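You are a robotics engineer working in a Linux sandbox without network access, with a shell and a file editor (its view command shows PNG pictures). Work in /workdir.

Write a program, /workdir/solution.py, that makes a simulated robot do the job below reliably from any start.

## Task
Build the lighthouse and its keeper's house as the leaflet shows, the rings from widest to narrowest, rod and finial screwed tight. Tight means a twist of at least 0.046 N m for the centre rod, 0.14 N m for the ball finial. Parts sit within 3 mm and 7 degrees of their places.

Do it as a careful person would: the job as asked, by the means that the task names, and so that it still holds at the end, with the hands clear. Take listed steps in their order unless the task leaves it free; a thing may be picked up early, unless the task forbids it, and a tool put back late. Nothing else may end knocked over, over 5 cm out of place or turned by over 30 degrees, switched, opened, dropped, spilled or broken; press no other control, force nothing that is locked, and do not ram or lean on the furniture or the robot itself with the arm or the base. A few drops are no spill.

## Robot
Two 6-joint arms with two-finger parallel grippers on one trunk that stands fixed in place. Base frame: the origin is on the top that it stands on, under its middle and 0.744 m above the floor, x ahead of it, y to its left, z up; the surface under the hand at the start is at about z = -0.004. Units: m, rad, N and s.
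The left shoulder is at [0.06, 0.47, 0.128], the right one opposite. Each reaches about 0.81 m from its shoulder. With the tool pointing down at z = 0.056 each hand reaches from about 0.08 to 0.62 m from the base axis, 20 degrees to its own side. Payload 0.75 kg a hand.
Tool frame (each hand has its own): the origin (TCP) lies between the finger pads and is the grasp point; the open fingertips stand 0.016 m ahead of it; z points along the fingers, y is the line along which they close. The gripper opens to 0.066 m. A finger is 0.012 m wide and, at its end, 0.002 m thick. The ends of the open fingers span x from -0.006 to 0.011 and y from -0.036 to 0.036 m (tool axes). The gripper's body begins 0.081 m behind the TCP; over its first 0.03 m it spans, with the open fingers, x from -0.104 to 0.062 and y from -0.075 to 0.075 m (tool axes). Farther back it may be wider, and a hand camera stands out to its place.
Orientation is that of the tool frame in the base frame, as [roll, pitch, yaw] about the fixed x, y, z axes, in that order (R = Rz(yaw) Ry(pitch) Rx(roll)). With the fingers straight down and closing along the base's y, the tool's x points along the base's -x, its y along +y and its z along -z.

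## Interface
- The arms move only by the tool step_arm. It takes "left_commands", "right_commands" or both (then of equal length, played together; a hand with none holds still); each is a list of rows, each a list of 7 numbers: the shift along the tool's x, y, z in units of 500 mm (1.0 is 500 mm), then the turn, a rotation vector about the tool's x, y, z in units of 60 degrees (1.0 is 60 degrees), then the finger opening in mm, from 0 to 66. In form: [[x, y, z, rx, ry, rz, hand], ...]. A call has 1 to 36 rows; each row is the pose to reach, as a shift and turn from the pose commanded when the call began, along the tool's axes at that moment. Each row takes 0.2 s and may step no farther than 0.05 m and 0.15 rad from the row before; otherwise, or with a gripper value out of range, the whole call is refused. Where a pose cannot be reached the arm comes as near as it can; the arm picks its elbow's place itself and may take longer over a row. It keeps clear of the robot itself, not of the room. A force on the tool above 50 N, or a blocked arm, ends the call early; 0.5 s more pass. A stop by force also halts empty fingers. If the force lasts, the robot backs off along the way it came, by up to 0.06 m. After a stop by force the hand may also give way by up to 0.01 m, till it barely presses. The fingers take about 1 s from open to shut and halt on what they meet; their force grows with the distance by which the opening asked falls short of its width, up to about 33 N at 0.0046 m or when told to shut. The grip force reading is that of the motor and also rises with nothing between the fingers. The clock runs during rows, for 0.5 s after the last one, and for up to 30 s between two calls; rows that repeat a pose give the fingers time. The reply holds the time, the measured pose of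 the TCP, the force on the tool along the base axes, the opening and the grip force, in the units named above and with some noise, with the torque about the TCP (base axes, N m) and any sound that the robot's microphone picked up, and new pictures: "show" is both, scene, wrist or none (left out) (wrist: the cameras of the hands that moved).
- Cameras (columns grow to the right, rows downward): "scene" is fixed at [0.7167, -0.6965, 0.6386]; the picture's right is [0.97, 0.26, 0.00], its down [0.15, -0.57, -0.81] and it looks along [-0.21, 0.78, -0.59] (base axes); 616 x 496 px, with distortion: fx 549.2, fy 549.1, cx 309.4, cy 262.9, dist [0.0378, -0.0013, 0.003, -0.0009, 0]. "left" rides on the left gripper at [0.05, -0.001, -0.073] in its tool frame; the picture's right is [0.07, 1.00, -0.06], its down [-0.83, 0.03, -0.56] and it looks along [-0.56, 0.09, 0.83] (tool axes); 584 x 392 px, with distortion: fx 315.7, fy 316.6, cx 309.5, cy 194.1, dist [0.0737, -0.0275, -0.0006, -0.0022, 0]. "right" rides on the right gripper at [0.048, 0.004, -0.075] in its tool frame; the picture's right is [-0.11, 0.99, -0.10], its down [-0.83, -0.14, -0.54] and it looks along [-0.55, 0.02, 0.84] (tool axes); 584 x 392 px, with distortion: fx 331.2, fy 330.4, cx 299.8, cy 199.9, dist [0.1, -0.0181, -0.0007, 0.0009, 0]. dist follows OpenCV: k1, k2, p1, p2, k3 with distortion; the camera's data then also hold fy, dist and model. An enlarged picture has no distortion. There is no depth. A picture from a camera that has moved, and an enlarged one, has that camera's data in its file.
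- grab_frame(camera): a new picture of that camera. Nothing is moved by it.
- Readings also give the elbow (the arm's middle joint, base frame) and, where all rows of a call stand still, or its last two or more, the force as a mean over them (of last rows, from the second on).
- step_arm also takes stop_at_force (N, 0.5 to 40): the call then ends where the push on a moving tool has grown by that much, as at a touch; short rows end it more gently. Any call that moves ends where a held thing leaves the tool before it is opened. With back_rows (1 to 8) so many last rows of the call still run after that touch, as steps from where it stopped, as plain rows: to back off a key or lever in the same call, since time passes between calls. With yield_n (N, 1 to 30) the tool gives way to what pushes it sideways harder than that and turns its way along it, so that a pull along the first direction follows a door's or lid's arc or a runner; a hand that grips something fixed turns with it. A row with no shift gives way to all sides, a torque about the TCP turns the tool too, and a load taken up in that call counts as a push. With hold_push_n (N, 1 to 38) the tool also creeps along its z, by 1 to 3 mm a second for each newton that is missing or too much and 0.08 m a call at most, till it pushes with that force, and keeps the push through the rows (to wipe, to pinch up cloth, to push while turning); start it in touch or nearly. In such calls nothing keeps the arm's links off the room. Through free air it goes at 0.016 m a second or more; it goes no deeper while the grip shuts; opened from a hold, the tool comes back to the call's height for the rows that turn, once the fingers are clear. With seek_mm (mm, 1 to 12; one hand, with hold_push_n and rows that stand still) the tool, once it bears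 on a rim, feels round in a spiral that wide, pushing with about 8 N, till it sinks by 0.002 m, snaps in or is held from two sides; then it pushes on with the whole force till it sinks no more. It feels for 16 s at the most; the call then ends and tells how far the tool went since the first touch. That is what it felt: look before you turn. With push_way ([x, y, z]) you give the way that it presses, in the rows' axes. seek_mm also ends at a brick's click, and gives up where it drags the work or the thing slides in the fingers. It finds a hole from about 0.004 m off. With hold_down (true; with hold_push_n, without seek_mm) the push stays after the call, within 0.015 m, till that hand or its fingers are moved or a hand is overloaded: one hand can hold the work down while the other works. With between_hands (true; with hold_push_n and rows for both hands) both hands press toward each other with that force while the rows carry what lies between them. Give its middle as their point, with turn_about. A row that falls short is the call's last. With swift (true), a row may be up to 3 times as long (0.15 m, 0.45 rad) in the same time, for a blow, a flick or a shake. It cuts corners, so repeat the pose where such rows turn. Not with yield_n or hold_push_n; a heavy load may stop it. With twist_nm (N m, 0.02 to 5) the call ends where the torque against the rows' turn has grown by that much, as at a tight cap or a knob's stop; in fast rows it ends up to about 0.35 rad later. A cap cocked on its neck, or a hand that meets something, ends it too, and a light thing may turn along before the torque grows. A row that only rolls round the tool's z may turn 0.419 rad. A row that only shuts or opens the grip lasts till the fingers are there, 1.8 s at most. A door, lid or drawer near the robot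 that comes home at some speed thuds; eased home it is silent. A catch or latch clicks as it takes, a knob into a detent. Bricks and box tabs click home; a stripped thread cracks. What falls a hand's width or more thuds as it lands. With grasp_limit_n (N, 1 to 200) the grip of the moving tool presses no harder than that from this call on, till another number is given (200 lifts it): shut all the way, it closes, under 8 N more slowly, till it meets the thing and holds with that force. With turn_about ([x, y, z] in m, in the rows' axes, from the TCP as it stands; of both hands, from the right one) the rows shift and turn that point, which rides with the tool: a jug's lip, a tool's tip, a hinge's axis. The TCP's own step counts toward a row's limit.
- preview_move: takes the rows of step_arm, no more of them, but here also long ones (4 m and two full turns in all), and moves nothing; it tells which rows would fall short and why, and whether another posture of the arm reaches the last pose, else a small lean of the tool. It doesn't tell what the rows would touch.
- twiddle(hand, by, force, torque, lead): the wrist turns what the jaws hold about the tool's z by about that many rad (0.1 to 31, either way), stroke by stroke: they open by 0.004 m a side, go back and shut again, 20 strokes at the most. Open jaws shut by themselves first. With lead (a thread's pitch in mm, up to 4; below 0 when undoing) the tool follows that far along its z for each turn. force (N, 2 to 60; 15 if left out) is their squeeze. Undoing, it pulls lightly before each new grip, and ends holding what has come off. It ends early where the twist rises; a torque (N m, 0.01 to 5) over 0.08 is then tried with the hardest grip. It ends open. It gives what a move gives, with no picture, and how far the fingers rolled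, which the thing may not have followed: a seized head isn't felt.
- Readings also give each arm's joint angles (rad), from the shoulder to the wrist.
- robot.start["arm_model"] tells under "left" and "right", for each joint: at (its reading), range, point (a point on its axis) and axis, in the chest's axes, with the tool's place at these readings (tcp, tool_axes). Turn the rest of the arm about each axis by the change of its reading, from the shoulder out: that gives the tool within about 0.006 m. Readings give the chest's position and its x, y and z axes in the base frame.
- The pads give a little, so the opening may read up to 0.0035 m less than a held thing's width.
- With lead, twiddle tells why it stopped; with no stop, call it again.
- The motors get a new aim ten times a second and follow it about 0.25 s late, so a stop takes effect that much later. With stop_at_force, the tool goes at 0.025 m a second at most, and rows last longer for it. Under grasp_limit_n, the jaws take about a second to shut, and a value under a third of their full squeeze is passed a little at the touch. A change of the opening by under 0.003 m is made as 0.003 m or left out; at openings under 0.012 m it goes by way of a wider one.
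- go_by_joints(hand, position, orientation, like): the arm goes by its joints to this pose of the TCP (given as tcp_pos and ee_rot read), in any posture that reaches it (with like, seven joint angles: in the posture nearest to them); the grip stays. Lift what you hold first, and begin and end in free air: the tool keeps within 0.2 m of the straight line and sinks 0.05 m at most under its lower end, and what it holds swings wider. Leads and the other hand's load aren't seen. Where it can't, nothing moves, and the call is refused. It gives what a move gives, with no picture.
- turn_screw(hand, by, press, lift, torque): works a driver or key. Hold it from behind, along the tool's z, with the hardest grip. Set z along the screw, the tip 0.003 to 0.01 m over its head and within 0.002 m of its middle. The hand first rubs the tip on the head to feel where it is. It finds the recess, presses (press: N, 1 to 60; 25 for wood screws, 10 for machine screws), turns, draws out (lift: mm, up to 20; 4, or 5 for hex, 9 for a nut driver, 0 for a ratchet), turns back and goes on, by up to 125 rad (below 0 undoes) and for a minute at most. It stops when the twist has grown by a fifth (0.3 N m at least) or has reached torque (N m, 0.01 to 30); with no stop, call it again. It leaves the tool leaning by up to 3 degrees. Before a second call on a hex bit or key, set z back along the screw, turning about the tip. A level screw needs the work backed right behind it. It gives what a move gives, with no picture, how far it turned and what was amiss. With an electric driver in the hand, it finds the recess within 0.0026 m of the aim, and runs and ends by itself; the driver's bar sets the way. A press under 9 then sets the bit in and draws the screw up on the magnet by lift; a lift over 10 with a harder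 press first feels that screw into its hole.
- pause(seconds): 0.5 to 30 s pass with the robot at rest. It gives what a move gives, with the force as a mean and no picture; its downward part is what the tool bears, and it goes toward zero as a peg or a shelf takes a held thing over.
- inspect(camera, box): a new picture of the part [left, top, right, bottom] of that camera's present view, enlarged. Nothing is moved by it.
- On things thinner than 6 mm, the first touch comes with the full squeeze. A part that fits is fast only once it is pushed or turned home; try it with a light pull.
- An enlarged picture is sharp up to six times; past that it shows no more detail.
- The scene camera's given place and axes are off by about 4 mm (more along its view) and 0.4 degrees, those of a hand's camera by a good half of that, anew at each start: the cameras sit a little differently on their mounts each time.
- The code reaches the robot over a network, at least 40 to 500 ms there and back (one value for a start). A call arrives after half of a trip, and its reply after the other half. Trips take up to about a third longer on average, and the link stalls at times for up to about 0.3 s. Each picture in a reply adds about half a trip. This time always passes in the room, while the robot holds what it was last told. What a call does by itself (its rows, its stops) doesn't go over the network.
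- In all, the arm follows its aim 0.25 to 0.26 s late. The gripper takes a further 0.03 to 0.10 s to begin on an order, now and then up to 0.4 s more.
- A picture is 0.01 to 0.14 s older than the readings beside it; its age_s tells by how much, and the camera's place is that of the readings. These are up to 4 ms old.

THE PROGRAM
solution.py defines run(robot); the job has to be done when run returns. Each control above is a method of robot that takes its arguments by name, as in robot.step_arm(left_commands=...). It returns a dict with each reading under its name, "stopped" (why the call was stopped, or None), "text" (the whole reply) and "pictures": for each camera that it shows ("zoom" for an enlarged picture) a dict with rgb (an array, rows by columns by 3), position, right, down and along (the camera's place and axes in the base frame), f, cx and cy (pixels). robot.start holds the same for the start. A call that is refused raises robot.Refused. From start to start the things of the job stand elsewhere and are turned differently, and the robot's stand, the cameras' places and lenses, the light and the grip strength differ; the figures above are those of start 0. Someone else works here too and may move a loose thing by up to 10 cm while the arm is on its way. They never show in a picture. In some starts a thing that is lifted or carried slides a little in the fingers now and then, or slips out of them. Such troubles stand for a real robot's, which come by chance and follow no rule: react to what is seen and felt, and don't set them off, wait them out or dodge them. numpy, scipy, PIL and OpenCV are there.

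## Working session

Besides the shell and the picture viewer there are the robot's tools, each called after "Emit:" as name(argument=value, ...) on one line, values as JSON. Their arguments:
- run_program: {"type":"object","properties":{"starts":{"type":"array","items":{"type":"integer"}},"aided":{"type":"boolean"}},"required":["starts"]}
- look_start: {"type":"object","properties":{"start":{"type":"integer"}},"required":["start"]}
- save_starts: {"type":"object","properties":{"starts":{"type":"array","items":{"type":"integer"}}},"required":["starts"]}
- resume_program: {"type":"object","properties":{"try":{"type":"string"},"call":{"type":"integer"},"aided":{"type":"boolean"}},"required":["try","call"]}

Start 0 reads:
clock: 0.0
left_tcp_pos: [0.4313, 0.3427, 0.2176]
left_ee_rot: [3.136, -0.011, 3.14]
left_contact_force: [-0.7, 0.3, -0.3]
left_ft_torque: [-0.03, -0.03, 0.02]
left_width: 0.066
left_finger_force: 0.1
left_joint angles: [0.332, 0.12, 0.0, 1.456, -0.002, 1.578, 0.33]
left_elbow: [0.1502, 0.4388, 0.4189]
right_tcp_pos: [0.2895, -0.0182, 0.2147]
right_ee_rot: [-3.128, -0.009, -3.14]
right_contact_force: [0.7, 0.4, -0.3]
right_ft_torque: [-0.03, -0.02, -0.01]
right_width: 0.066
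right_finger_force: 0.1
right_joint angles: [1.101, 0.602, 0.0, 0.721, 0.002, 1.834, 1.098]
right_elbow: [0.1588, -0.2751, 0.3409]
chest position: [-0.0001, -0.0, 0.128]
chest axes: [[1.0, 0.0, 0.0], [0.0, 1.0, 0.0], [0.0, 0.0, 1.0]]
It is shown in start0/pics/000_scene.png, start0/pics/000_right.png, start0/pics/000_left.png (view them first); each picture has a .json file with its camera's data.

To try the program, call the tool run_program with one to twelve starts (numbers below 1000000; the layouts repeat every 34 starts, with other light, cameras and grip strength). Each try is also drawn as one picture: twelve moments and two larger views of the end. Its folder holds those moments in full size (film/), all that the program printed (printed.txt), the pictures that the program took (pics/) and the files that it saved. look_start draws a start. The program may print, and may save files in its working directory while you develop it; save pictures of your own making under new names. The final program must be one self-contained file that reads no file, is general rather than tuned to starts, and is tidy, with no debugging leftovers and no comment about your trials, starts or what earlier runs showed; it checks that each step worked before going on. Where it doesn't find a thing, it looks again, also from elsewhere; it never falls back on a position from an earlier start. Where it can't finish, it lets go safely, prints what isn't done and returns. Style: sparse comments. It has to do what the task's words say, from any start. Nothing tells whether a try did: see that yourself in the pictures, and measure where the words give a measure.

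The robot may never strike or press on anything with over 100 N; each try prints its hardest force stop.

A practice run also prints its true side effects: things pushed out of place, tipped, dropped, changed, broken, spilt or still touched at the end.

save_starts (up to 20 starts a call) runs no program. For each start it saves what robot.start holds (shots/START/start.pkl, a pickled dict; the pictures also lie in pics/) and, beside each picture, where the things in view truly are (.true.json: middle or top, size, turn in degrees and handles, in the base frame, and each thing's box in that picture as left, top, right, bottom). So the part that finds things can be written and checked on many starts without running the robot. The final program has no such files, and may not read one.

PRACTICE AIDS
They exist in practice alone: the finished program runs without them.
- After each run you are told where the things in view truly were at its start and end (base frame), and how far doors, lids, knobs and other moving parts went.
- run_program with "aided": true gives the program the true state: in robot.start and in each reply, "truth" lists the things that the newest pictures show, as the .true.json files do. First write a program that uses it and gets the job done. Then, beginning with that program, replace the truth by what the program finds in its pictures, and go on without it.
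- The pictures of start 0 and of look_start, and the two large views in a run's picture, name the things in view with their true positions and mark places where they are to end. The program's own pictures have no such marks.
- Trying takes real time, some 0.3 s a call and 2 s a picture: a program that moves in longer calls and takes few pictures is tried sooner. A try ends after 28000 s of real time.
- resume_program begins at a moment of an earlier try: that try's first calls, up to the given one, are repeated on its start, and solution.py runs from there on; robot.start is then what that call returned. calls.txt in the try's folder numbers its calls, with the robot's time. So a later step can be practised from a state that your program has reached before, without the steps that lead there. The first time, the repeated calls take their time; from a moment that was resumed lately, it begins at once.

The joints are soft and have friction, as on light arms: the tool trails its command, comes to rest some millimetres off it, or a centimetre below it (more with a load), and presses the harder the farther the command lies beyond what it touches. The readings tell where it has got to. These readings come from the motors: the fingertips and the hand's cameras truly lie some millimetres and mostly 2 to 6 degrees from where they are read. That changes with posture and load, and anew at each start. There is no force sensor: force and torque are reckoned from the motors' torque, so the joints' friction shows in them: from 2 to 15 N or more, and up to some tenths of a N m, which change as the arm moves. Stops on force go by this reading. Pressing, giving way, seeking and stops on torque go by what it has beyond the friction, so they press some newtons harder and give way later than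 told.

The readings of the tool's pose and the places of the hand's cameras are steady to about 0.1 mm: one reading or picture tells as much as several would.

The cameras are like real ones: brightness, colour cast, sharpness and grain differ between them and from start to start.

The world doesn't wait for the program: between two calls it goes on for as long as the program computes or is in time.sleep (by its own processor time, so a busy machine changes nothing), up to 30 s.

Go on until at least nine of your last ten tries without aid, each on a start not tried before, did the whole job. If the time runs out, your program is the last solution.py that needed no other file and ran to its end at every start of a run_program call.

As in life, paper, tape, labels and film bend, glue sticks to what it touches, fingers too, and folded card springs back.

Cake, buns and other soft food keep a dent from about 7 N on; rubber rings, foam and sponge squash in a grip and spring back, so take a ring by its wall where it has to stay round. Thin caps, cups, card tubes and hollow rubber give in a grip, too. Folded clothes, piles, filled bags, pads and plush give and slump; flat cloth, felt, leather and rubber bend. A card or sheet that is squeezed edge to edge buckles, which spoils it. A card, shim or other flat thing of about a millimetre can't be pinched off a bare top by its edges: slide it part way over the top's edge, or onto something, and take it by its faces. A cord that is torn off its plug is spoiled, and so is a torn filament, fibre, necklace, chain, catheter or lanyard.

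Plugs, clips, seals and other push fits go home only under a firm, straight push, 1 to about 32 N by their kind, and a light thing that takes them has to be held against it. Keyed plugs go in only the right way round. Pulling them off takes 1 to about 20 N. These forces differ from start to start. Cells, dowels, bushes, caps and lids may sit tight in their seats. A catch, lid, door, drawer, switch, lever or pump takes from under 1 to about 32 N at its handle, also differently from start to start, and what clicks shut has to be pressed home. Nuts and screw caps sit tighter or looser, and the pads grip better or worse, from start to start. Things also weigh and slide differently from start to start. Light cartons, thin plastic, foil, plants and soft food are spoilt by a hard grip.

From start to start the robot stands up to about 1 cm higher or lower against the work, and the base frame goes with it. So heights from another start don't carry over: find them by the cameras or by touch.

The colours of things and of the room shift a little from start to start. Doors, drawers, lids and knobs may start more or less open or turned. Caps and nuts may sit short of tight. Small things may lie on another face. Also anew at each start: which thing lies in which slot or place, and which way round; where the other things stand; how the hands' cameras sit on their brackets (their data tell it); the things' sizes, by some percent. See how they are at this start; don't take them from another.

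```bash
cd /workdir; ls -laR . | head -50; cat start0/pics/*.json; nproc; free -g; python3 -c "import numpy, scipy, cv2, PIL; print(numpy.__version__, scipy.__version__, cv2.__version__, PIL.__version__)"; python3 --version
```

```text
.:
total 16
drwxr-xr-x  4 agent agent 4096 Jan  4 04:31 .
drwxr-xr-x 22 root  root  4096 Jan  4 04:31 ..
drwxr-xr-x  2 agent agent 4096 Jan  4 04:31 pics
drwxr-xr-x  3 agent agent 4096 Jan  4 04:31 start0

./pics:
total 8
drwxr-xr-x 2 agent agent 4096 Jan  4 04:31 .
drwxr-xr-x 4 agent agent 4096 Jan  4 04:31 ..

./start0:
total 12
drwxr-xr-x 3 agent agent 4096 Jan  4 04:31 .
drwxr-xr-x 4 agent agent 4096 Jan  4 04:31 ..
drwxr-xr-x 2 agent agent 4096 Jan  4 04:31 pics

./start0/pics:
total 1140
drwxr-xr-x 2 agent agent   4096 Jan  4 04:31 .
drwxr-xr-x 3 agent agent   4096 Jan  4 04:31 ..
-rw-r--r-- 1 agent agent    276 Jan  1  1970 000_left.json
-rw-r--r-- 1 agent agent 320920 Jan  1  1970 000_left.png
-rw-r--r-- 1 agent agent    275 Jan  1  1970 000_right.json
-rw-r--r-- 1 agent agent 329247 Jan  1  1970 000_right.png
-rw-r--r-- 1 agent agent    276 Jan  1  1970 000_scene.json
-rw-r--r-- 1 agent agent 490251 Jan  1  1970 000_scene.png
{"position": [0.3826, 0.339, 0.2902], "right": [-0.0707, 0.9954, 0.0649], "down": [0.8339, 0.0232, 0.5514], "along": [0.5474, 0.093, -0.8317], "f": 315.7, "cx": 309.5, "cy": 194.1, "fy": 316.6, "dist": [0.0737, -0.0275, -0.0006, -0.0022, 0], "model": "radial", "age_s": 0.025}{"position": [0.2423, -0.0135, 0.2906], "right": [0.1057, 0.9907, 0.0852], "down": [0.8354, -0.1349, 0.5327], "along": [0.5393, 0.0149, -0.8419], "f": 331.2, "cx": 299.8, "cy": 199.9, "fy": 330.4, "dist": [0.1, -0.0181, -0.0007, 0.0009, 0], "model": "radial", "age_s": 0.035}{"position": [0.7167, -0.6965, 0.6386], "right": [0.9652, 0.2615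, 0.0], "down": [0.1537, -0.5673, -0.8091], "along": [-0.2116, 0.7809, -0.5877], "f": 549.2, "cx": 309.4, "cy": 262.9, "fy": 549.1, "dist": [0.0378, -0.0013, 0.003, -0.0009, 0], "model": "radial", "age_s": 0.037}2
               total        used        free      shared  buff/cache   available
Mem:               3           0           3           0           0           3
Swap:              0           0           0
2.3.5 1.16.1 4.12.0 12.3.0
Python 3.13.15
```

View /workdir/start0/pics/000_scene.png

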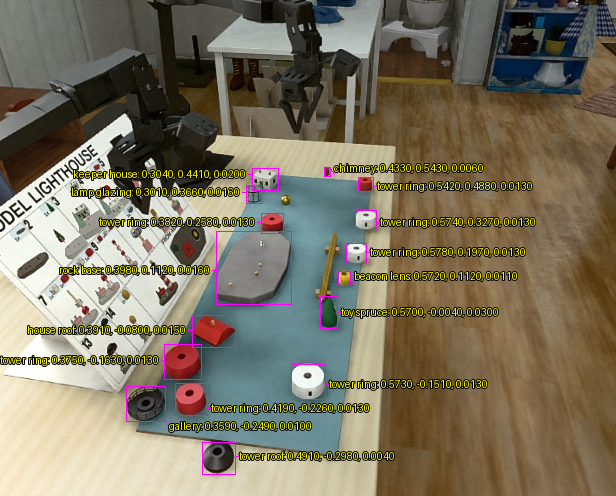

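View /workdir/start0/pics/000_right.png

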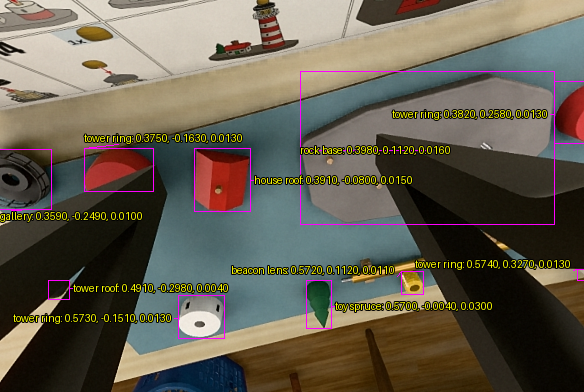

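View /workdir/start0/pics/000_left.png

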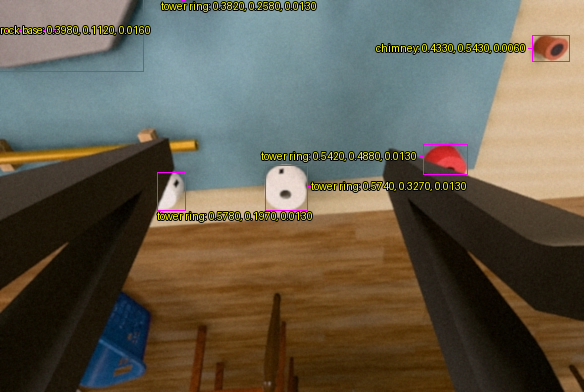

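Emit:
save_starts(starts=[0,1,2,3,4,5,6,7,8,9,10,11,12,13,14,15,16,17,18,19])

```text
shots/0: start.pkl, pics/000_scene.true.json, pics/000_right.true.json, pics/000_left.true.json
shots/1: start.pkl, pics/000_scene.true.json, pics/000_right.true.json, pics/000_left.true.json
shots/2: start.pkl, pics/000_scene.true.json, pics/000_right.true.json, pics/000_left.true.json
shots/3: start.pkl, pics/000_scene.true.json, pics/000_right.true.json, pics/000_left.true.json
shots/4: start.pkl, pics/000_scene.true.json, pics/000_right.true.json, pics/000_left.true.json
shots/5: start.pkl, pics/000_scene.true.json, pics/000_right.true.json, pics/000_left.true.json
shots/6: start.pkl, pics/000_scene.true.json, pics/000_right.true.json, pics/000_left.true.json
shots/7: start.pkl, pics/000_scene.true.json, pics/000_right.true.json, pics/000_left.true.json
shots/8: start.pkl, pics/000_scene.true.json, pics/000_right.true.json, pics/000_left.true.json
shots/9: start.pkl, pics/000_scene.true.json, pics/000_right.true.json, pics/000_left.true.json
shots/10: start.pkl, pics/000_scene.true.json, pics/000_right.true.json, pics/000_left.true.json
shots/11: start.pkl, pics/000_scene.true.json, pics/000_right.true.json, pics/000_left.true.json
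shots/12: start.pkl, pics/000_scene.true.json, pics/000_right.true.json, pics/000_left.true.json
shots/13: start.pkl, pics/000_scene.true.json, pics/000_right.true.json, pics/000_left.true.json
shots/14: start.pkl, pics/000_scene.true.json, pics/000_right.true.json, pics/000_left.true.json
shots/15: start.pkl, pics/000_scene.true.json, pics/000_right.true.json, pics/000_left.true.json
shots/16: start.pkl, pics/000_scene.true.json, pics/000_right.true.json, pics/000_left.true.json
shots/17: start.pkl, pics/000_scene.true.json, pics/000_right.true.json, pics/000_left.true.json
shots/18: start.pkl, pics/000_scene.true.json, pics/000_right.true.json, pics/000_left.true.json
shots/19: start.pkl, pics/000_scene.true.json, pics/000_right.true.json, pics/000_left.true.json
```

Emit:
save_starts(starts=[20,21,22,23,24,25,26,27,28,29,30,31,32,33])

```text
shots/20: start.pkl, pics/000_scene.true.json, pics/000_right.true.json, pics/000_left.true.json
shots/21: start.pkl, pics/000_scene.true.json, pics/000_right.true.json, pics/000_left.true.json
shots/22: start.pkl, pics/000_scene.true.json, pics/000_right.true.json, pics/000_left.true.json
shots/23: start.pkl, pics/000_scene.true.json, pics/000_right.true.json, pics/000_left.true.json
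shots/24: start.pkl, pics/000_scene.true.json, pics/000_right.true.json, pics/000_left.true.json
shots/25: start.pkl, pics/000_scene.true.json, pics/000_right.true.json, pics/000_left.true.json
shots/26: start.pkl, pics/000_scene.true.json, pics/000_right.true.json, pics/000_left.true.json
shots/27: start.pkl, pics/000_scene.true.json, pics/000_right.true.json, pics/000_left.true.json
shots/28: start.pkl, pics/000_scene.true.json, pics/000_right.true.json, pics/000_left.true.json
shots/29: start.pkl, pics/000_scene.true.json, pics/000_right.true.json, pics/000_left.true.json
shots/30: start.pkl, pics/000_scene.true.json, pics/000_right.true.json, pics/000_left.true.json
shots/31: start.pkl, pics/000_scene.true.json, pics/000_right.true.json, pics/000_left.true.json
shots/32: start.pkl, pics/000_scene.true.json, pics/000_right.true.json, pics/000_left.true.json
shots/33: start.pkl, pics/000_scene.true.json, pics/000_right.true.json, pics/000_left.true.json
```

```bash
cd /workdir; ls -R shots/0; cat shots/0/pics/000_scene.true.json; python3 -c "
import pickle,pprint
d=pickle.load(open('shots/0/start.pkl','rb'))
for k,v in d.items():
    if k=='pictures':
        for c,p in v.items():
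            print(c,{a:(b.shape if a=='rgb' else b) for a,b in p.items()})
    else: print(k,v)
"
```

```text
shots/0:
pics
start.pkl

shots/0/pics:
000_left.json
000_left.png
000_left.true.json
000_right.json
000_right.png
000_right.true.json
000_scene.json
000_scene.png
000_scene.true.json
{"time_s": 0.0, "things": [{"name": "rock base", "centre": [0.398, 0.112, 0.016], "size": [0.222, 0.124, 0.028], "yaw": 97.0, "tilt": 0, "foot_top_z": [0.002, 0.03], "box": [216, 231, 291, 304]}, {"name": "tower ring", "centre": [0.375, -0.163, 0.013], "size": [0.054, 0.054, 0.023], "yaw": -51.0, "tilt": 0, "foot_top_z": [0.002, 0.024], "box": [164, 344, 201, 379]}, {"name": "tower ring", "centre": [0.573, -0.151, 0.013], "size": [0.051, 0.051, 0.023], "yaw": -157.0, "tilt": 0, "foot_top_z": [0.002, 0.024], "box": [291, 364, 325, 399]}, {"name": "tower ring", "centre": [0.382, 0.258, 0.013], "size": [0.048, 0.048, 0.023], "yaw": 54.0, "tilt": 0, "foot_top_z": [0.002, 0.024], "box": [261, 213, 283, 233]}, {"name": "tower ring", "centre": [0.574, 0.327, 0.013], "size": [0.045, 0.045, 0.023], "yaw": -168.0, "tilt": 0, "foot_top_z": [0.002, 0.024], "box": [355, 210, 376, 229]}, {"name": "tower ring", "centre": [0.419, -0.226, 0.013], "size": [0.042, 0.042, 0.023], "yaw": -28.0, "tilt": 0, "foot_top_z": [0.002, 0.024], "box": [175, 383, 207, 415]}, {"name": "tower ring", "centre": [0.578, 0.197, 0.013], "size": [0.039, 0.039, 0.023], "yaw": 25.0, "tilt": 0, "foot_top_z": [0.002, 0.024], "box": [346, 243, 366, 263]}, {"name": "tower ring", "centre": [0.542, 0.488, 0.013], "size": [0.036, 0.036, 0.023], "yaw": -9.0, "tilt": 0, "foot_top_z": [0.002, 0.024], "box": [358, 177, 373, 191]}, {"name": "gallery", "centre": [0.359, -0.249, 0.01], "size": [0.053, 0.053, 0.017], "yaw": -119.0, "tilt":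 0, "foot_top_z": [0.002, 0.018], "box": [126, 386, 165, 421]}, {"name": "beacon lens", "centre": [0.572, 0.112, 0.011], "size": [0.021, 0.02, 0.02], "yaw": 180.0, "tilt": 0, "foot_top_z": [0.002, 0.021], "box": [338, 271, 350, 285]}, {"name": "lamp glazing", "centre": [0.301, 0.366, 0.016], "size": [0.033, 0.033, 0.028], "yaw": -164.0, "tilt": 0, "foot_top_z": [0.002, 0.03], "box": [246, 185, 261, 203]}, {"name": "tower roof", "centre": [0.491, -0.298, 0.004], "size": [0.041, 0.039, 0.017], "yaw": -111.0, "tilt": 0, "foot_top_z": [-0.004, 0.013], "box": [202, 442, 235, 474]}, {"name": "keeper house", "centre": [0.304, 0.441, 0.02], "size": [0.049, 0.039, 0.038], "yaw": 170.0, "tilt": 0, "foot_top_z": [0.002, 0.039], "box": [252, 168, 278, 190]}, {"name": "house roof", "centre": [0.391, -0.08, 0.015], "size": [0.053, 0.047, 0.027], "yaw": 161.0, "tilt": 0, "foot_top_z": [0.002, 0.029], "box": [192, 315, 235, 347]}, {"name": "chimney", "centre": [0.433, 0.543, 0.006], "size": [0.015, 0.015, 0.02], "yaw": 27.0, "tilt": 0, "foot_top_z": [-0.004, 0.016], "box": [324, 167, 330, 176]}, {"name": "toy spruce", "centre": [0.57, -0.004, 0.03], "size": [0.03, 0.03, 0.056], "yaw": -85.0, "tilt": 0, "foot_top_z": [0.002, 0.058], "box": [320, 296, 337, 328]}]}stopped None
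text clock: 0.0
left_tcp_pos: [0.4313, 0.3427, 0.2176]
left_ee_rot: [3.136, -0.011, 3.14]
left_contact_force: [-0.7, 0.3, -0.3]
left_ft_torque: [-0.03, -0.03, 0.02]
left_width: 0.066
left_finger_force: 0.1
left_joint angles: [0.332, 0.12, 0.0, 1.456, -0.002, 1.578, 0.33]
left_elbow: [0.1502, 0.4388, 0.4189]
right_tcp_pos: [0.2895, -0.0182, 0.2147]
right_ee_rot: [-3.128, -0.009, -3.14]
right_contact_force: [0.7, 0.4, -0.3]
right_ft_torque: [-0.03, -0.02, -0.01]
right_width: 0.066
right_finger_force: 0.1
right_joint angles: [1.101, 0.602, 0.0, 0.721, 0.002, 1.834, 1.098]
right_elbow: [0.1588, -0.2751, 0.3409]
chest position: [-0.0001, -0.0, 0.128]
chest axes: [[1.0, 0.0, 0.0], [0.0, 1.0, 0.0], [0.0, 0.0, 1.0]]
clock 0.0
left_tcp_pos [0.4313, 0.3427, 0.2176]
left_ee_rot [3.136, -0.011, 3.14]
left_contact_force [-0.7, 0.3, -0.3]
left_ft_torque [-0.03, -0.03, 0.02]
left_width 0.066
left_finger_force 0.1
left_joint angles [0.332, 0.12, 0.0, 1.456, -0.002, 1.578, 0.33]
left_elbow [0.1502, 0.4388, 0.4189]
right_tcp_pos [0.2895, -0.0182, 0.2147]
right_ee_rot [-3.128, -0.009, -3.14]
right_contact_force [0.7, 0.4, -0.3]
right_ft_torque [-0.03, -0.02, -0.01]
right_width 0.066
right_finger_force 0.1
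right_joint angles [1.101, 0.602, 0.0, 0.721, 0.002, 1.834, 1.098]
right_elbow [0.1588, -0.2751, 0.3409]
chest position [-0.0001, -0.0, 0.128]
chest axes [[1.0, 0.0, 0.0], [0.0, 1.0, 0.0], [0.0, 0.0, 1.0]]
scene {'position': array([ 0.7167, -0.6965,  0.6386]), 'right': array([0.9652, 0.2615, 0.    ]), 'down': array([ 0.1537, -0.5673, -0.8091]), 'along': array([-0.2116,  0.7809, -0.5877]), 'f': 549.2, 'cx': 309.4, 'cy': 262.9, 'fy': 549.1, 'dist': array([ 0.0378, -0.0013,  0.003 , -0.0009,  0.    ]), 'model': 'radial', 'age_s': 0.037, 'rgb': (496, 616, 3)}
right {'position': array([ 0.2423, -0.0135,  0.2906]), 'right': array([0.1057, 0.9907, 0.0852]), 'down': array([ 0.8354, -0.1349,  0.5327]), 'along': array([ 0.5393,  0.0149, -0.8419]), 'f': 331.2, 'cx': 299.8, 'cy': 199.9, 'fy': 330.4, 'dist': array([ 0.1   , -0.0181, -0.0007,  0.0009,  0.    ]), 'model': 'radial', 'age_s': 0.035, 'rgb': (392, 584, 3)}
left {'position': array([0.3826, 0.339 , 0.2902]), 'right': array([-0.0707,  0.9954,  0.0649]), 'down': array([0.8339, 0.0232, 0.5514]), 'along': array([ 0.5474,  0.093 , -0.8317]), 'f': 315.7, 'cx': 309.5, 'cy': 194.1, 'fy': 316.6, 'dist': array([ 0.0737, -0.0275, -0.0006, -0.0022,  0.    ]), 'model': 'radial', 'age_s': 0.025, 'rgb': (392, 584, 3)}
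arm_model {'left': {'at': [0.33126, 0.11956, 0.0, 1.4563, -0.00157, 1.57743, 0.32952], 'range': [[-3.05433, 3.05433], [-1.81514, 1.22173], [0.0, 0.0], [0.03491, 3.10669], [-3.05433, 3.05433], [-1.8326, 2.19911], [-3.05433, 3.05433]], 'point': [[0.06, 0.47, -0.048], [0.06, 0.47, 0.0], [0.06, 0.47, 0.0], [0.1497, 0.4391, 0.2908], [0.3389, 0.3741, 0.2898], [0.4334, 0.3416, 0.2893], [0.4323, 0.3421, 0.1845]], 'axis': [[0.0, 0.0, -1.0], [0.3252, 0.9457, 0.0], [0.0, 0.0, 0.0], [0.3252, 0.9457, 0.0], [-0.9456, 0.3252, 0.0051], [0.3252, 0.9456, 0.0016], [0.0107, -0.0053, 0.9999]], 'slides': [False, False, False, False, False, False, False], 'tcp': [0.4314, 0.3427, 0.0895], 'tool_axes': [[-1.0, 0.0009, 0.0099], [0.001, 1.0, 0.0053], [-0.0099, 0.0053, -0.9999]]}, 'right': {'at': [1.10043, 0.60284, 0.0, 0.72134, 0.00122, 1.83469, 1.09834], 'range': [[-3.05433, 3.05433], [-1.81514, 1.22173], [0.0, 0.0], [0.03491, 3.10669], [-3.05433, 3.05433], [-1.8326, 2.19911], [-3.05433, 3.05433]], 'point': [[0.06, -0.47, -0.048], [0.06, -0.47, 0.0], [0.06, -0.47, 0.0], [0.1593, -0.2746, 0.2134], [0.2472, -0.1017, 0.2622], [0.2912, -0.0153, 0.2866], [0.2902, -0.0169, 0.1819]], 'axis': [[0.0, 0.0, 1.0], [-0.8914, 0.4532, 0.0], [0.0, 0.0, 0.0], [-0.8914, 0.4532, 0.0], [0.4395, 0.8644, 0.2441], [-0.8916, 0.4529, 0.0013], [-0.0089, -0.0148, -0.9999]], 'slides': [False, False, False, False, False, False, False], 'tcp': [0.2895, -0.0183, 0.0869], 'tool_axes': [[-1.0, -0.0016, 0.0082], [-0.0017, 0.9999, -0.0148], [-0.0082, -0.0148, -0.9999]]}}
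```

```bash
cd /workdir; mkdir -p v; python3 -c "
from PIL import Image
for k in range(3):
    W=Image.new('RGB',(616*3,496*2))
    for i in range(6):
        s=k*6+i
        W.paste(Image.open(f'shots/{s}/pics/000_scene.png'),((i%3)*616,(i//3)*496))
    W.save(f'v/scenes{k}.png')
"
```

```text
(no output)
```

View /workdir/v/scenes0.png

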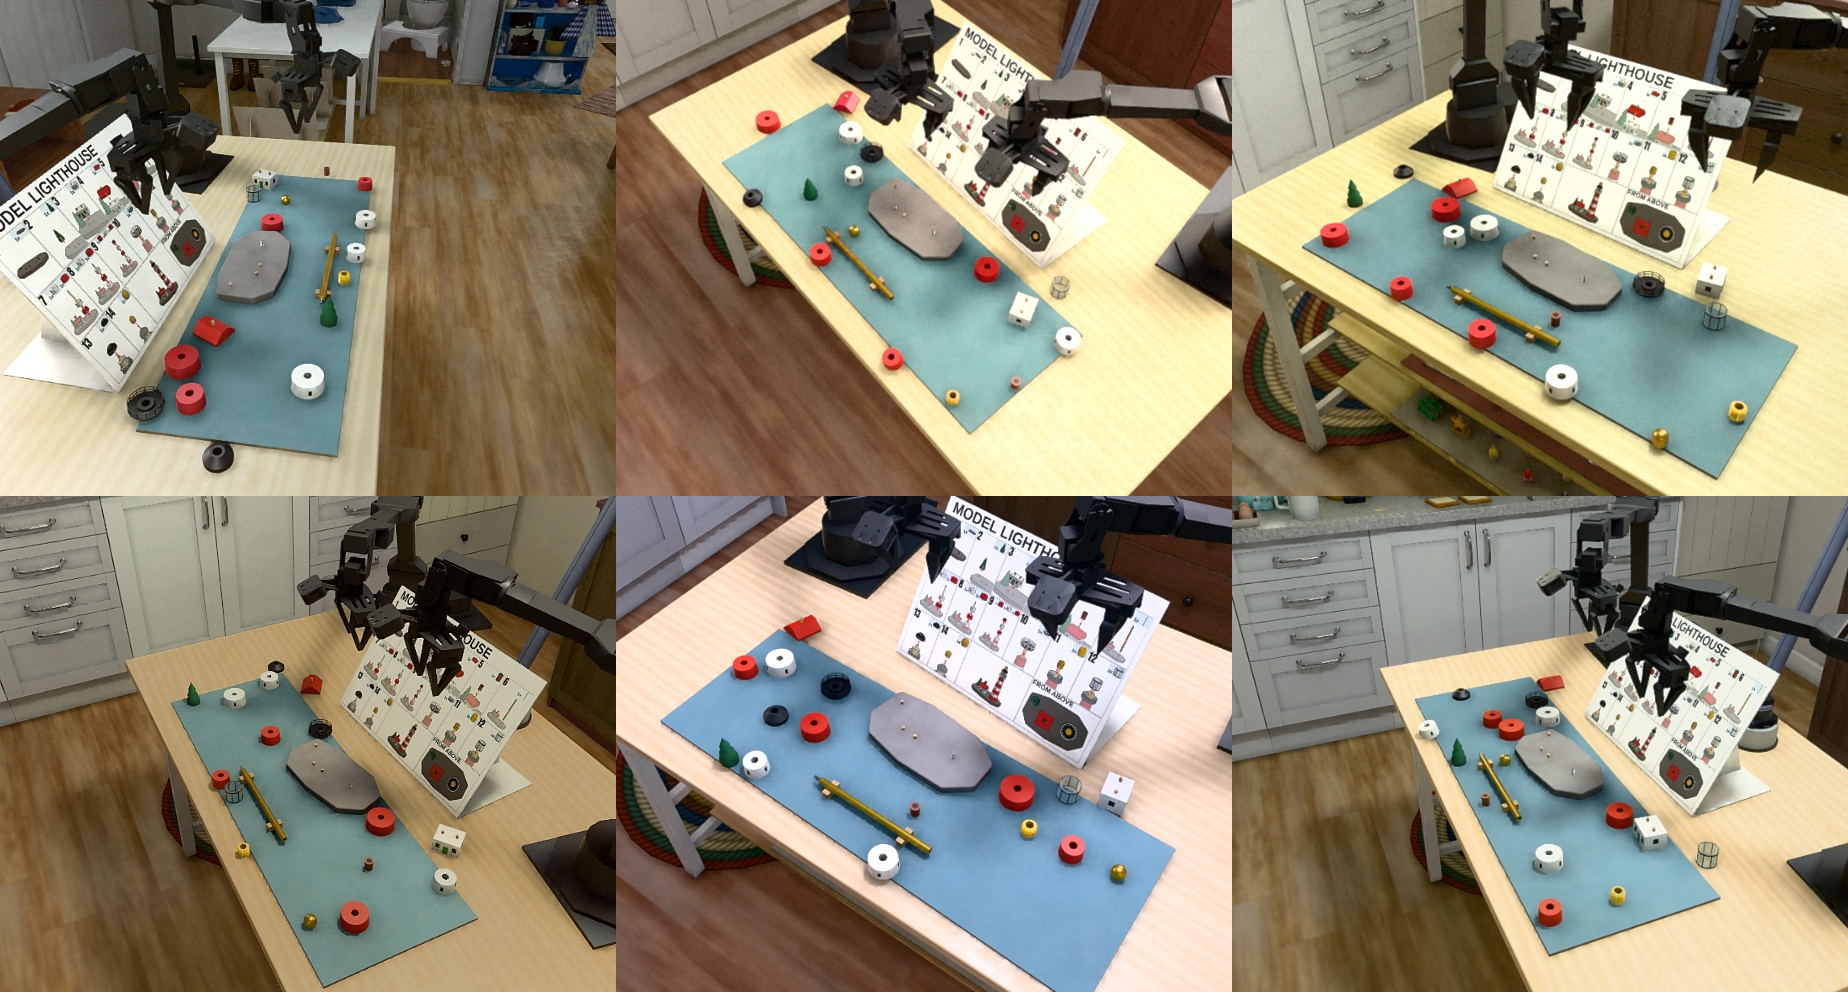

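View /workdir/v/scenes1.png

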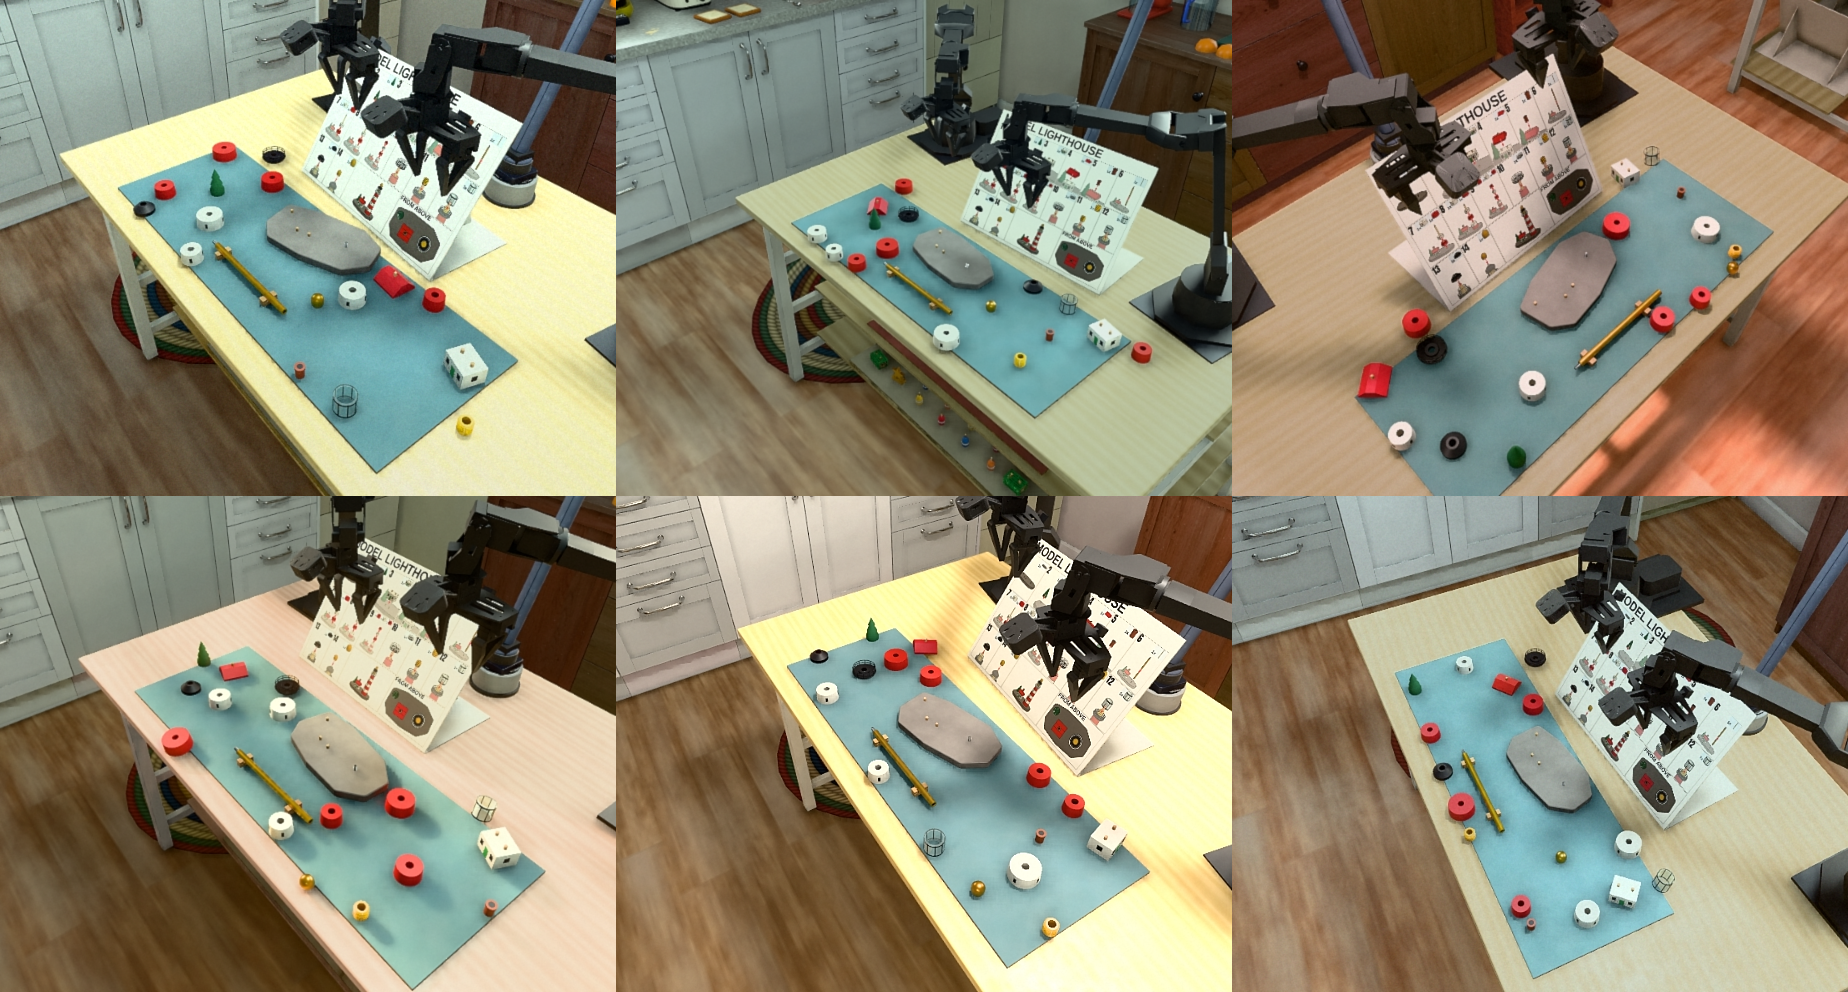

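```bash
cd /workdir; python3 -c "
import json,pickle,numpy as np,collections
A=collections.defaultdict(list)
for s in range(34):
    d=pickle.load(open(f'shots/{s}/start.pkl','rb'))
    T={}
    for c in ['scene','left','right']:
        for t in json.load(open(f'shots/{s}/pics/000_{c}.true.json'))['things']:
            T[(t['name'],tuple(t['centre']))]=t
    ns=len(json.load(open(f'shots/{s}/pics/000_scene.true.json'))['things'])
    print(s,len(T),ns,d['pictures']['scene']['position'],d['pictures']['scene']['f'],d['pictures']['scene']['rgb'].shape,d['pictures']['left']['rgb'].shape,d['left_tcp_pos'],d['right_tcp_pos'])
    for k,t in T.items(): A[t['name']].append((s,t))
np.set_printoptions(precision=3,suppress=True)
for n,l in A.items():
    c=np.array([t['centre'] for s,t in l]);z=np.array([t['size'] for s,t in l]);
    print(n,len(l),'c',c.min(0),c.max(0),'size',z.min(0),z.max(0),'tilt',set(t['tilt'] for s,t in l), set(k for s,t in l for k in t))
for s,t in A['rock base']: print(s,t)
"
```

```text
0 16 16 [ 0.7167 -0.6965  0.6386] 549.2 (496, 616, 3) (392, 584, 3) [0.4313, 0.3427, 0.2176] [0.2895, -0.0182, 0.2147]
1 16 16 [1.0391 0.4845 1.1471] 695.9 (496, 616, 3) (392, 584, 3) [0.3319, 0.1235, 0.2136] [0.3373, -0.107, 0.2127]
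2 16 16 [1.1903 0.2935 0.7327] 689.0 (496, 616, 3) (392, 584, 3) [0.3286, 0.1337, 0.2424] [0.315, -0.1611, 0.2459]
3 16 16 [0.7576 1.0309 0.9223] 662.1 (496, 616, 3) (392, 584, 3) [0.3037, 0.183, 0.2737] [0.345, -0.081, 0.2129]
4 16 16 [1.0515 0.3343 0.9207] 695.9 (496, 616, 3) (392, 584, 3) [0.3301, 0.1297, 0.2629] [0.3212, -0.1499, 0.2532]
5 16 16 [0.8401 1.061  0.8055] 689.0 (496, 616, 3) (392, 584, 3) [0.3292, 0.1315, 0.2162] [0.3266, -0.1392, 0.2395]
6 16 16 [0.81   0.7034 0.6921] 579.4 (496, 616, 3) (392, 584, 3) [0.3284, 0.1337, 0.2172] [0.3365, -0.1093, 0.2464]
7 16 16 [1.1289 1.0469 0.9654] 655.5 (496, 616, 3) (392, 584, 3) [0.3241, 0.1436, 0.2167] [0.3308, -0.1264, 0.2161]
8 16 16 [ 0.925  -0.3292  0.9368] 583.8 (496, 616, 3) (392, 584, 3) [0.292, 0.2017, 0.3164] [0.3442, -0.0839, 0.2394]
9 16 16 [0.9277 0.5749 0.7231] 549.6 (496, 616, 3) (392, 584, 3) [0.3306, 0.1277, 0.2619] [0.3242, -0.1422, 0.2136]
10 16 16 [0.775  0.6727 0.7658] 536.6 (496, 616, 3) (392, 584, 3) [0.338, 0.108, 0.2179] [0.3001, -0.1888, 0.2771]
11 16 16 [0.8519 0.6491 1.1378] 662.1 (496, 616, 3) (392, 584, 3) [0.3393, 0.103, 0.2355] [0.3222, -0.1485, 0.2427]
12 16 16 [0.8906 0.7727 0.6243] 577.0 (496, 616, 3) (392, 584, 3) [0.3272, 0.1371, 0.2149] [0.3249, -0.1401, 0.2152]
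13 16 16 [ 1.0333 -0.4521  0.6676] 613.0 (496, 616, 3) (392, 584, 3) [0.2899, 0.2043, 0.3048] [0.3449, -0.0807, 0.217]
14 16 16 [0.8633 0.3999 0.9934] 609.0 (496, 616, 3) (392, 584, 3) [0.3826, 0.2498, 0.2169] [0.3804, -0.6434, 0.2041]
15 16 16 [0.8776 0.9815 1.0751] 662.1 (496, 616, 3) (392, 584, 3) [0.3147, 0.1636, 0.2816] [0.3557, -0.6817, 0.1964]
16 16 16 [0.9125 0.3666 0.9271] 672.6 (496, 616, 3) (392, 584, 3) [0.3322, 0.1244, 0.2155] [0.3257, -0.1391, 0.2153]
17 16 16 [0.9397 0.7964 0.6428] 620.8 (496, 616, 3) (392, 584, 3) [0.2968, 0.1942, 0.2871] [0.2817, -0.069, 0.2733]
18 16 16 [0.6303 0.5876 0.9178] 524.9 (496, 616, 3) (392, 584, 3) [0.3113, 0.1705, 0.2595] [0.3245, -0.1418, 0.2193]
19 16 16 [1.1407 0.8905 0.8798] 682.2 (496, 616, 3) (392, 584, 3) [0.2924, 0.2013, 0.3008] [0.3371, -0.1084, 0.2108]
20 16 16 [ 0.7755 -0.518   0.8854] 470.0 (496, 616, 3) (392, 584, 3) [0.3387, 0.1039, 0.214] [0.3308, -0.1273, 0.2142]
21 16 16 [1.0844 0.9005 0.9595] 662.1 (496, 616, 3) (392, 584, 3) [0.3675, 0.201, 0.2137] [0.3114, -0.1694, 0.2403]
22 16 16 [ 0.9964 -0.7653  0.7039] 624.0 (496, 616, 3) (392, 584, 3) [0.3261, 0.1395, 0.2504] [0.3338, -0.1179, 0.2179]
23 16 16 [ 0.6796 -0.7401  0.9315] 529.6 (496, 616, 3) (392, 584, 3) [0.3968, 0.6081, 0.2009] [0.3424, -0.3298, 0.2655]
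24 16 16 [ 1.184  -0.8625  0.9489] 668.7 (496, 616, 3) (392, 584, 3) [0.3641, 0.2066, 0.2198] [0.3338, -0.1186, 0.2471]
25 16 16 [0.8518 0.5737 0.8683] 604.4 (496, 616, 3) (392, 584, 3) [0.3003, 0.2922, 0.3215] [0.3508, -0.0472, 0.2178]
26 16 16 [1.0265 0.8856 0.8337] 675.4 (496, 616, 3) (392, 584, 3) [0.3763, 0.1832, 0.2154] [0.3313, -0.126, 0.2557]
27 16 16 [0.9511 0.5048 0.767 ] 610.1 (496, 616, 3) (392, 584, 3) [0.3435, 0.0859, 0.2196] [0.386, -0.2376, 0.2216]
28 16 16 [0.9154 0.33   0.9361] 544.4 (496, 616, 3) (392, 584, 3) [0.289, 0.2059, 0.2925] [0.3401, -0.098, 0.2175]
29 16 16 [ 0.7567 -0.5328  0.8993] 529.3 (496, 616, 3) (392, 584, 3) [0.3745, 0.1874, 0.214] [0.3394, -0.1016, 0.2423]
30 16 16 [1.1438 0.615  1.0332] 675.4 (496, 616, 3) (392, 584, 3) [0.3501, 0.0568, 0.2171] [0.3668, -0.2014, 0.2179]
31 16 16 [ 0.8042 -0.6038  0.8085] 529.9 (496, 616, 3) (392, 584, 3) [0.3416, 0.095, 0.2143] [0.3035, -0.1831, 0.2469]
32 16 16 [1.2677 0.753  0.9327] 695.9 (496, 616, 3) (392, 584, 3) [0.3355, 0.1147, 0.2209] [0.3344, -0.1182, 0.2203]
33 16 16 [0.9874 0.7444 1.0774] 668.7 (496, 616, 3) (392, 584, 3) [0.3093, 0.1735, 0.2855] [0.3519, -0.0426, 0.2135]
rock base 34 c [ 0.392 -0.126  0.01 ] [0.48  0.112 0.02 ] size [0.219 0.122 0.028] [0.237 0.132 0.03 ] tilt {0} {'foot_top_z', 'size', 'name', 'yaw', 'centre', 'box', 'tilt'}
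tower ring 238 c [ 0.226 -0.558  0.001] [0.708 0.49  0.017] size [0.036 0.036 0.022] [0.058 0.058 0.024] tilt {0, 6, 8, 9, 10, 11, 13, 15} {'foot_top_z', 'size', 'name', 'yaw', 'centre', 'box', 'tilt'}
gallery 34 c [ 0.27  -0.371  0.   ] [0.578 0.23  0.014] size [0.052 0.052 0.017] [0.056 0.056 0.018] tilt {0} {'foot_top_z', 'size', 'name', 'yaw', 'centre', 'box', 'tilt'}
beacon lens 34 c [ 0.434 -0.087  0.003] [0.711 0.435 0.016] size [0.021 0.02  0.019] [0.023 0.021 0.021] tilt {0, 21} {'foot_top_z', 'size', 'name', 'yaw', 'centre', 'box', 'tilt'}
lamp glazing 34 c [0.229 0.096 0.007] [0.656 0.445 0.02 ] size [0.033 0.033 0.028] [0.036 0.036 0.03 ] tilt {0, 11, 14} {'foot_top_z', 'size', 'name', 'yaw', 'centre', 'box', 'tilt'}
tower roof 34 c [ 0.257 -0.523  0.001] [0.714 0.3   0.015] size [0.041 0.039 0.017] [0.044 0.042 0.018] tilt {0, 10, 14} {'foot_top_z', 'size', 'name', 'yaw', 'centre', 'box', 'tilt'}
keeper house 34 c [0.256 0.124 0.012] [0.478 0.441 0.025] size [0.048 0.039 0.037] [0.052 0.042 0.04 ] tilt {0, 7} {'foot_top_z', 'size', 'name', 'yaw', 'centre', 'box', 'tilt'}
house roof 34 c [ 0.226 -0.478  0.007] [0.623 0.352 0.02 ] size [0.052 0.046 0.027] [0.056 0.05  0.029] tilt {0, 5, 6, 7} {'foot_top_z', 'size', 'name', 'yaw', 'centre', 'box', 'tilt'}
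chimney 34 c [ 0.331 -0.044  0.004] [0.68  0.543 0.016] size [0.015 0.015 0.019] [0.016 0.016 0.021] tilt {0, 87} {'foot_top_z', 'size', 'name', 'yaw', 'centre', 'box', 'tilt'}
toy spruce 34 c [ 0.39  -0.537  0.018] [ 0.676 -0.004  0.035] size [0.03  0.03  0.055] [0.032 0.032 0.06 ] tilt {0} {'foot_top_z', 'size', 'name', 'yaw', 'centre', 'box', 'tilt'}
0 {'name': 'rock base', 'centre': [0.398, 0.112, 0.016], 'size': [0.222, 0.124, 0.028], 'yaw': 97.0, 'tilt': 0, 'foot_top_z': [0.002, 0.03], 'box': [300, 71, 554, 224]}
1 {'name': 'rock base', 'centre': [0.392, -0.062, 0.013], 'size': [0.224, 0.125, 0.028], 'yaw': 84.0, 'tilt': 0, 'foot_top_z': [-0.001, 0.027], 'box': [257, 39, 560, 202]}
2 {'name': 'rock base', 'centre': [0.398, -0.092, 0.019], 'size': [0.222, 0.124, 0.028], 'yaw': 76.0, 'tilt': 0, 'foot_top_z': [0.005, 0.033], 'box': [255, -7, 542, 159]}
3 {'name': 'rock base', 'centre': [0.446, 0.102, 0.013], 'size': [0.224, 0.125, 0.028], 'yaw': 113.0, 'tilt': 0, 'foot_top_z': [-0.002, 0.027], 'box': [388, 45, 597, 220]}
4 {'name': 'rock base', 'centre': [0.429, -0.05, 0.012], 'size': [0.233, 0.129, 0.029], 'yaw': 79.0, 'tilt': 0, 'foot_top_z': [-0.003, 0.027], 'box': [264, 72, 509, 203]}
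5 {'name': 'rock base', 'centre': [0.442, -0.03, 0.016], 'size': [0.237, 0.132, 0.03], 'yaw': 101.0, 'tilt': 0, 'foot_top_z': [0.001, 0.031], 'box': [278, 76, 511, 214]}
6 {'name': 'rock base', 'centre': [0.427, -0.028, 0.016], 'size': [0.228, 0.127, 0.029], 'yaw': 118.0, 'tilt': 0, 'foot_top_z': [0.001, 0.03], 'box': [255, 11, 489, 199]}
7 {'name': 'rock base', 'centre': [0.414, 0.036, 0.016], 'size': [0.235, 0.13, 0.03], 'yaw': 92.0, 'tilt': 0, 'foot_top_z': [0.001, 0.031], 'box': [296, 32, 554, 184]}
8 {'name': 'rock base', 'centre': [0.48, 0.091, 0.017], 'size': [0.226, 0.126, 0.029], 'yaw': 110.0, 'tilt': 0, 'foot_top_z': [0.003, 0.031], 'box': [338, 71, 593, 225]}
9 {'name': 'rock base', 'centre': [0.439, -0.007, 0.013], 'size': [0.236, 0.131, 0.03], 'yaw': 84.0, 'tilt': 0, 'foot_top_z': [-0.002, 0.028], 'box': [294, 128, 527, 245]}
10 {'name': 'rock base', 'centre': [0.47, -0.039, 0.017], 'size': [0.232, 0.129, 0.029], 'yaw': 118.0, 'tilt': 0, 'foot_top_z': [0.003, 0.032], 'box': [348, 111, 556, 234]}
11 {'name': 'rock base', 'centre': [0.463, -0.058, 0.012], 'size': [0.224, 0.125, 0.028], 'yaw': 98.0, 'tilt': 0, 'foot_top_z': [-0.002, 0.027], 'box': [240, 98, 421, 217]}
12 {'name': 'rock base', 'centre': [0.451, 0.069, 0.014], 'size': [0.225, 0.125, 0.028], 'yaw': 115.0, 'tilt': 0, 'foot_top_z': [0.0, 0.028], 'box': [401, 149, 588, 293]}
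13 {'name': 'rock base', 'centre': [0.404, 0.067, 0.018], 'size': [0.223, 0.124, 0.028], 'yaw': 98.0, 'tilt': 0, 'foot_top_z': [0.003, 0.032], 'box': [342, 13, 612, 176]}
14 {'name': 'rock base', 'centre': [0.422, 0.043, 0.015], 'size': [0.22, 0.122, 0.028], 'yaw': 101.0, 'tilt': 0, 'foot_top_z': [0.001, 0.029]}
15 {'name': 'rock base', 'centre': [0.435, -0.012, 0.01], 'size': [0.223, 0.124, 0.028], 'yaw': 99.0, 'tilt': 0, 'foot_top_z': [-0.004, 0.024]}
16 {'name': 'rock base', 'centre': [0.465, -0.039, 0.014], 'size': [0.225, 0.125, 0.028], 'yaw': 75.0, 'tilt': 0, 'foot_top_z': [0.0, 0.029], 'box': [291, 117, 422, 229]}
17 {'name': 'rock base', 'centre': [0.44, 0.05, 0.013], 'size': [0.22, 0.122, 0.028], 'yaw': 92.0, 'tilt': 0, 'foot_top_z': [0.0, 0.027], 'box': [292, 128, 489, 224]}
18 {'name': 'rock base', 'centre': [0.419, 0.037, 0.018], 'size': [0.232, 0.129, 0.029], 'yaw': 88.0, 'tilt': 0, 'foot_top_z': [0.004, 0.033], 'box': [349, 32, 598, 184]}
19 {'name': 'rock base', 'centre': [0.471, 0.061, 0.01], 'size': [0.229, 0.127, 0.029], 'yaw': 98.0, 'tilt': 0, 'foot_top_z': [-0.004, 0.025], 'box': [311, 90, 565, 235]}
20 {'name': 'rock base', 'centre': [0.405, -0.079, 0.013], 'size': [0.224, 0.125, 0.028], 'yaw': 92.0, 'tilt': 0, 'foot_top_z': [-0.001, 0.027], 'box': [238, 84, 471, 207]}
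21 {'name': 'rock base', 'centre': [0.422, -0.019, 0.012], 'size': [0.229, 0.127, 0.029], 'yaw': 105.0, 'tilt': 0, 'foot_top_z': [-0.002, 0.026], 'box': [347, 91, 587, 227]}
22 {'name': 'rock base', 'centre': [0.461, -0.049, 0.018], 'size': [0.234, 0.13, 0.03], 'yaw': 71.0, 'tilt': 0, 'foot_top_z': [0.003, 0.033], 'box': [223, 132, 424, 275]}
23 {'name': 'rock base', 'centre': [0.4, -0.112, 0.014], 'size': [0.228, 0.127, 0.029], 'yaw': 68.0, 'tilt': 0, 'foot_top_z': [0.0, 0.029], 'box': [376, -9, 592, 158]}
24 {'name': 'rock base', 'centre': [0.421, -0.006, 0.019], 'size': [0.237, 0.132, 0.03], 'yaw': 93.0, 'tilt': 0, 'foot_top_z': [0.004, 0.034], 'box': [333, 31, 601, 175]}
25 {'name': 'rock base', 'centre': [0.419, 0.063, 0.019], 'size': [0.229, 0.127, 0.029], 'yaw': 99.0, 'tilt': 0, 'foot_top_z': [0.005, 0.034], 'box': [257, -8, 557, 172]}
26 {'name': 'rock base', 'centre': [0.458, -0.048, 0.015], 'size': [0.233, 0.129, 0.029], 'yaw': 85.0, 'tilt': 0, 'foot_top_z': [0.0, 0.029], 'box': [240, 100, 460, 215]}
27 {'name': 'rock base', 'centre': [0.461, -0.017, 0.02], 'size': [0.231, 0.129, 0.029], 'yaw': 76.0, 'tilt': 0, 'foot_top_z': [0.006, 0.035], 'box': [383, -39, 610, 139]}
28 {'name': 'rock base', 'centre': [0.437, -0.092, 0.017], 'size': [0.219, 0.122, 0.028], 'yaw': 96.0, 'tilt': 0, 'foot_top_z': [0.003, 0.031], 'box': [245, 109, 514, 244]}
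29 {'name': 'rock base', 'centre': [0.4, -0.049, 0.013], 'size': [0.228, 0.127, 0.029], 'yaw': 88.0, 'tilt': 0, 'foot_top_z': [-0.001, 0.027], 'box': [210, 18, 445, 151]}
30 {'name': 'rock base', 'centre': [0.454, -0.126, 0.018], 'size': [0.236, 0.131, 0.03], 'yaw': 73.0, 'tilt': 0, 'foot_top_z': [0.003, 0.032], 'box': [260, 82, 537, 232]}
31 {'name': 'rock base', 'centre': [0.44, 0.027, 0.014], 'size': [0.23, 0.128, 0.029], 'yaw': 79.0, 'tilt': 0, 'foot_top_z': [0.0, 0.029], 'box': [408, 87, 592, 166]}
32 {'name': 'rock base', 'centre': [0.445, -0.057, 0.02], 'size': [0.233, 0.13, 0.03], 'yaw': 87.0, 'tilt': 0, 'foot_top_z': [0.005, 0.035], 'box': [245, 74, 468, 192]}
33 {'name': 'rock base', 'centre': [0.475, 0.043, 0.014], 'size': [0.234, 0.13, 0.03], 'yaw': 94.0, 'tilt': 0, 'foot_top_z': [-0.001, 0.029], 'box': [254, 83, 522, 216]}
```

```bash
cd /workdir; cat > solution.py <<'EOF'
import numpy as np
from PIL import Image
def run(robot):
    r=robot.go_by_joints(hand='left',position=[0.35,0.42,0.25],orientation=[3.14159,0,3.14159])
    print(r['text'])
    r=robot.go_by_joints(hand='right',position=[0.35,-0.42,0.25],orientation=[3.14159,0,3.14159])
    print(r['text'])
    r=robot.grab_frame(camera='scene')
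    print(r['text'])
    for k,b in enumerate([[255,30,395,140],[370,50,510,170],[250,110,390,220],[360,130,500,240],[340,180,470,280],[260,220,400,320],[205,270,345,360],[405,250,510,340],[90,150,280,260],[400,380,530,460]]):
        r=robot.inspect(camera='scene',box=b)
        p=r['pictures']['zoom']
        print({a:(b.shape if a=='rgb' else b) for a,b in p.items()})
        print(r['text'])
EOF
```

```text
(no output)
```

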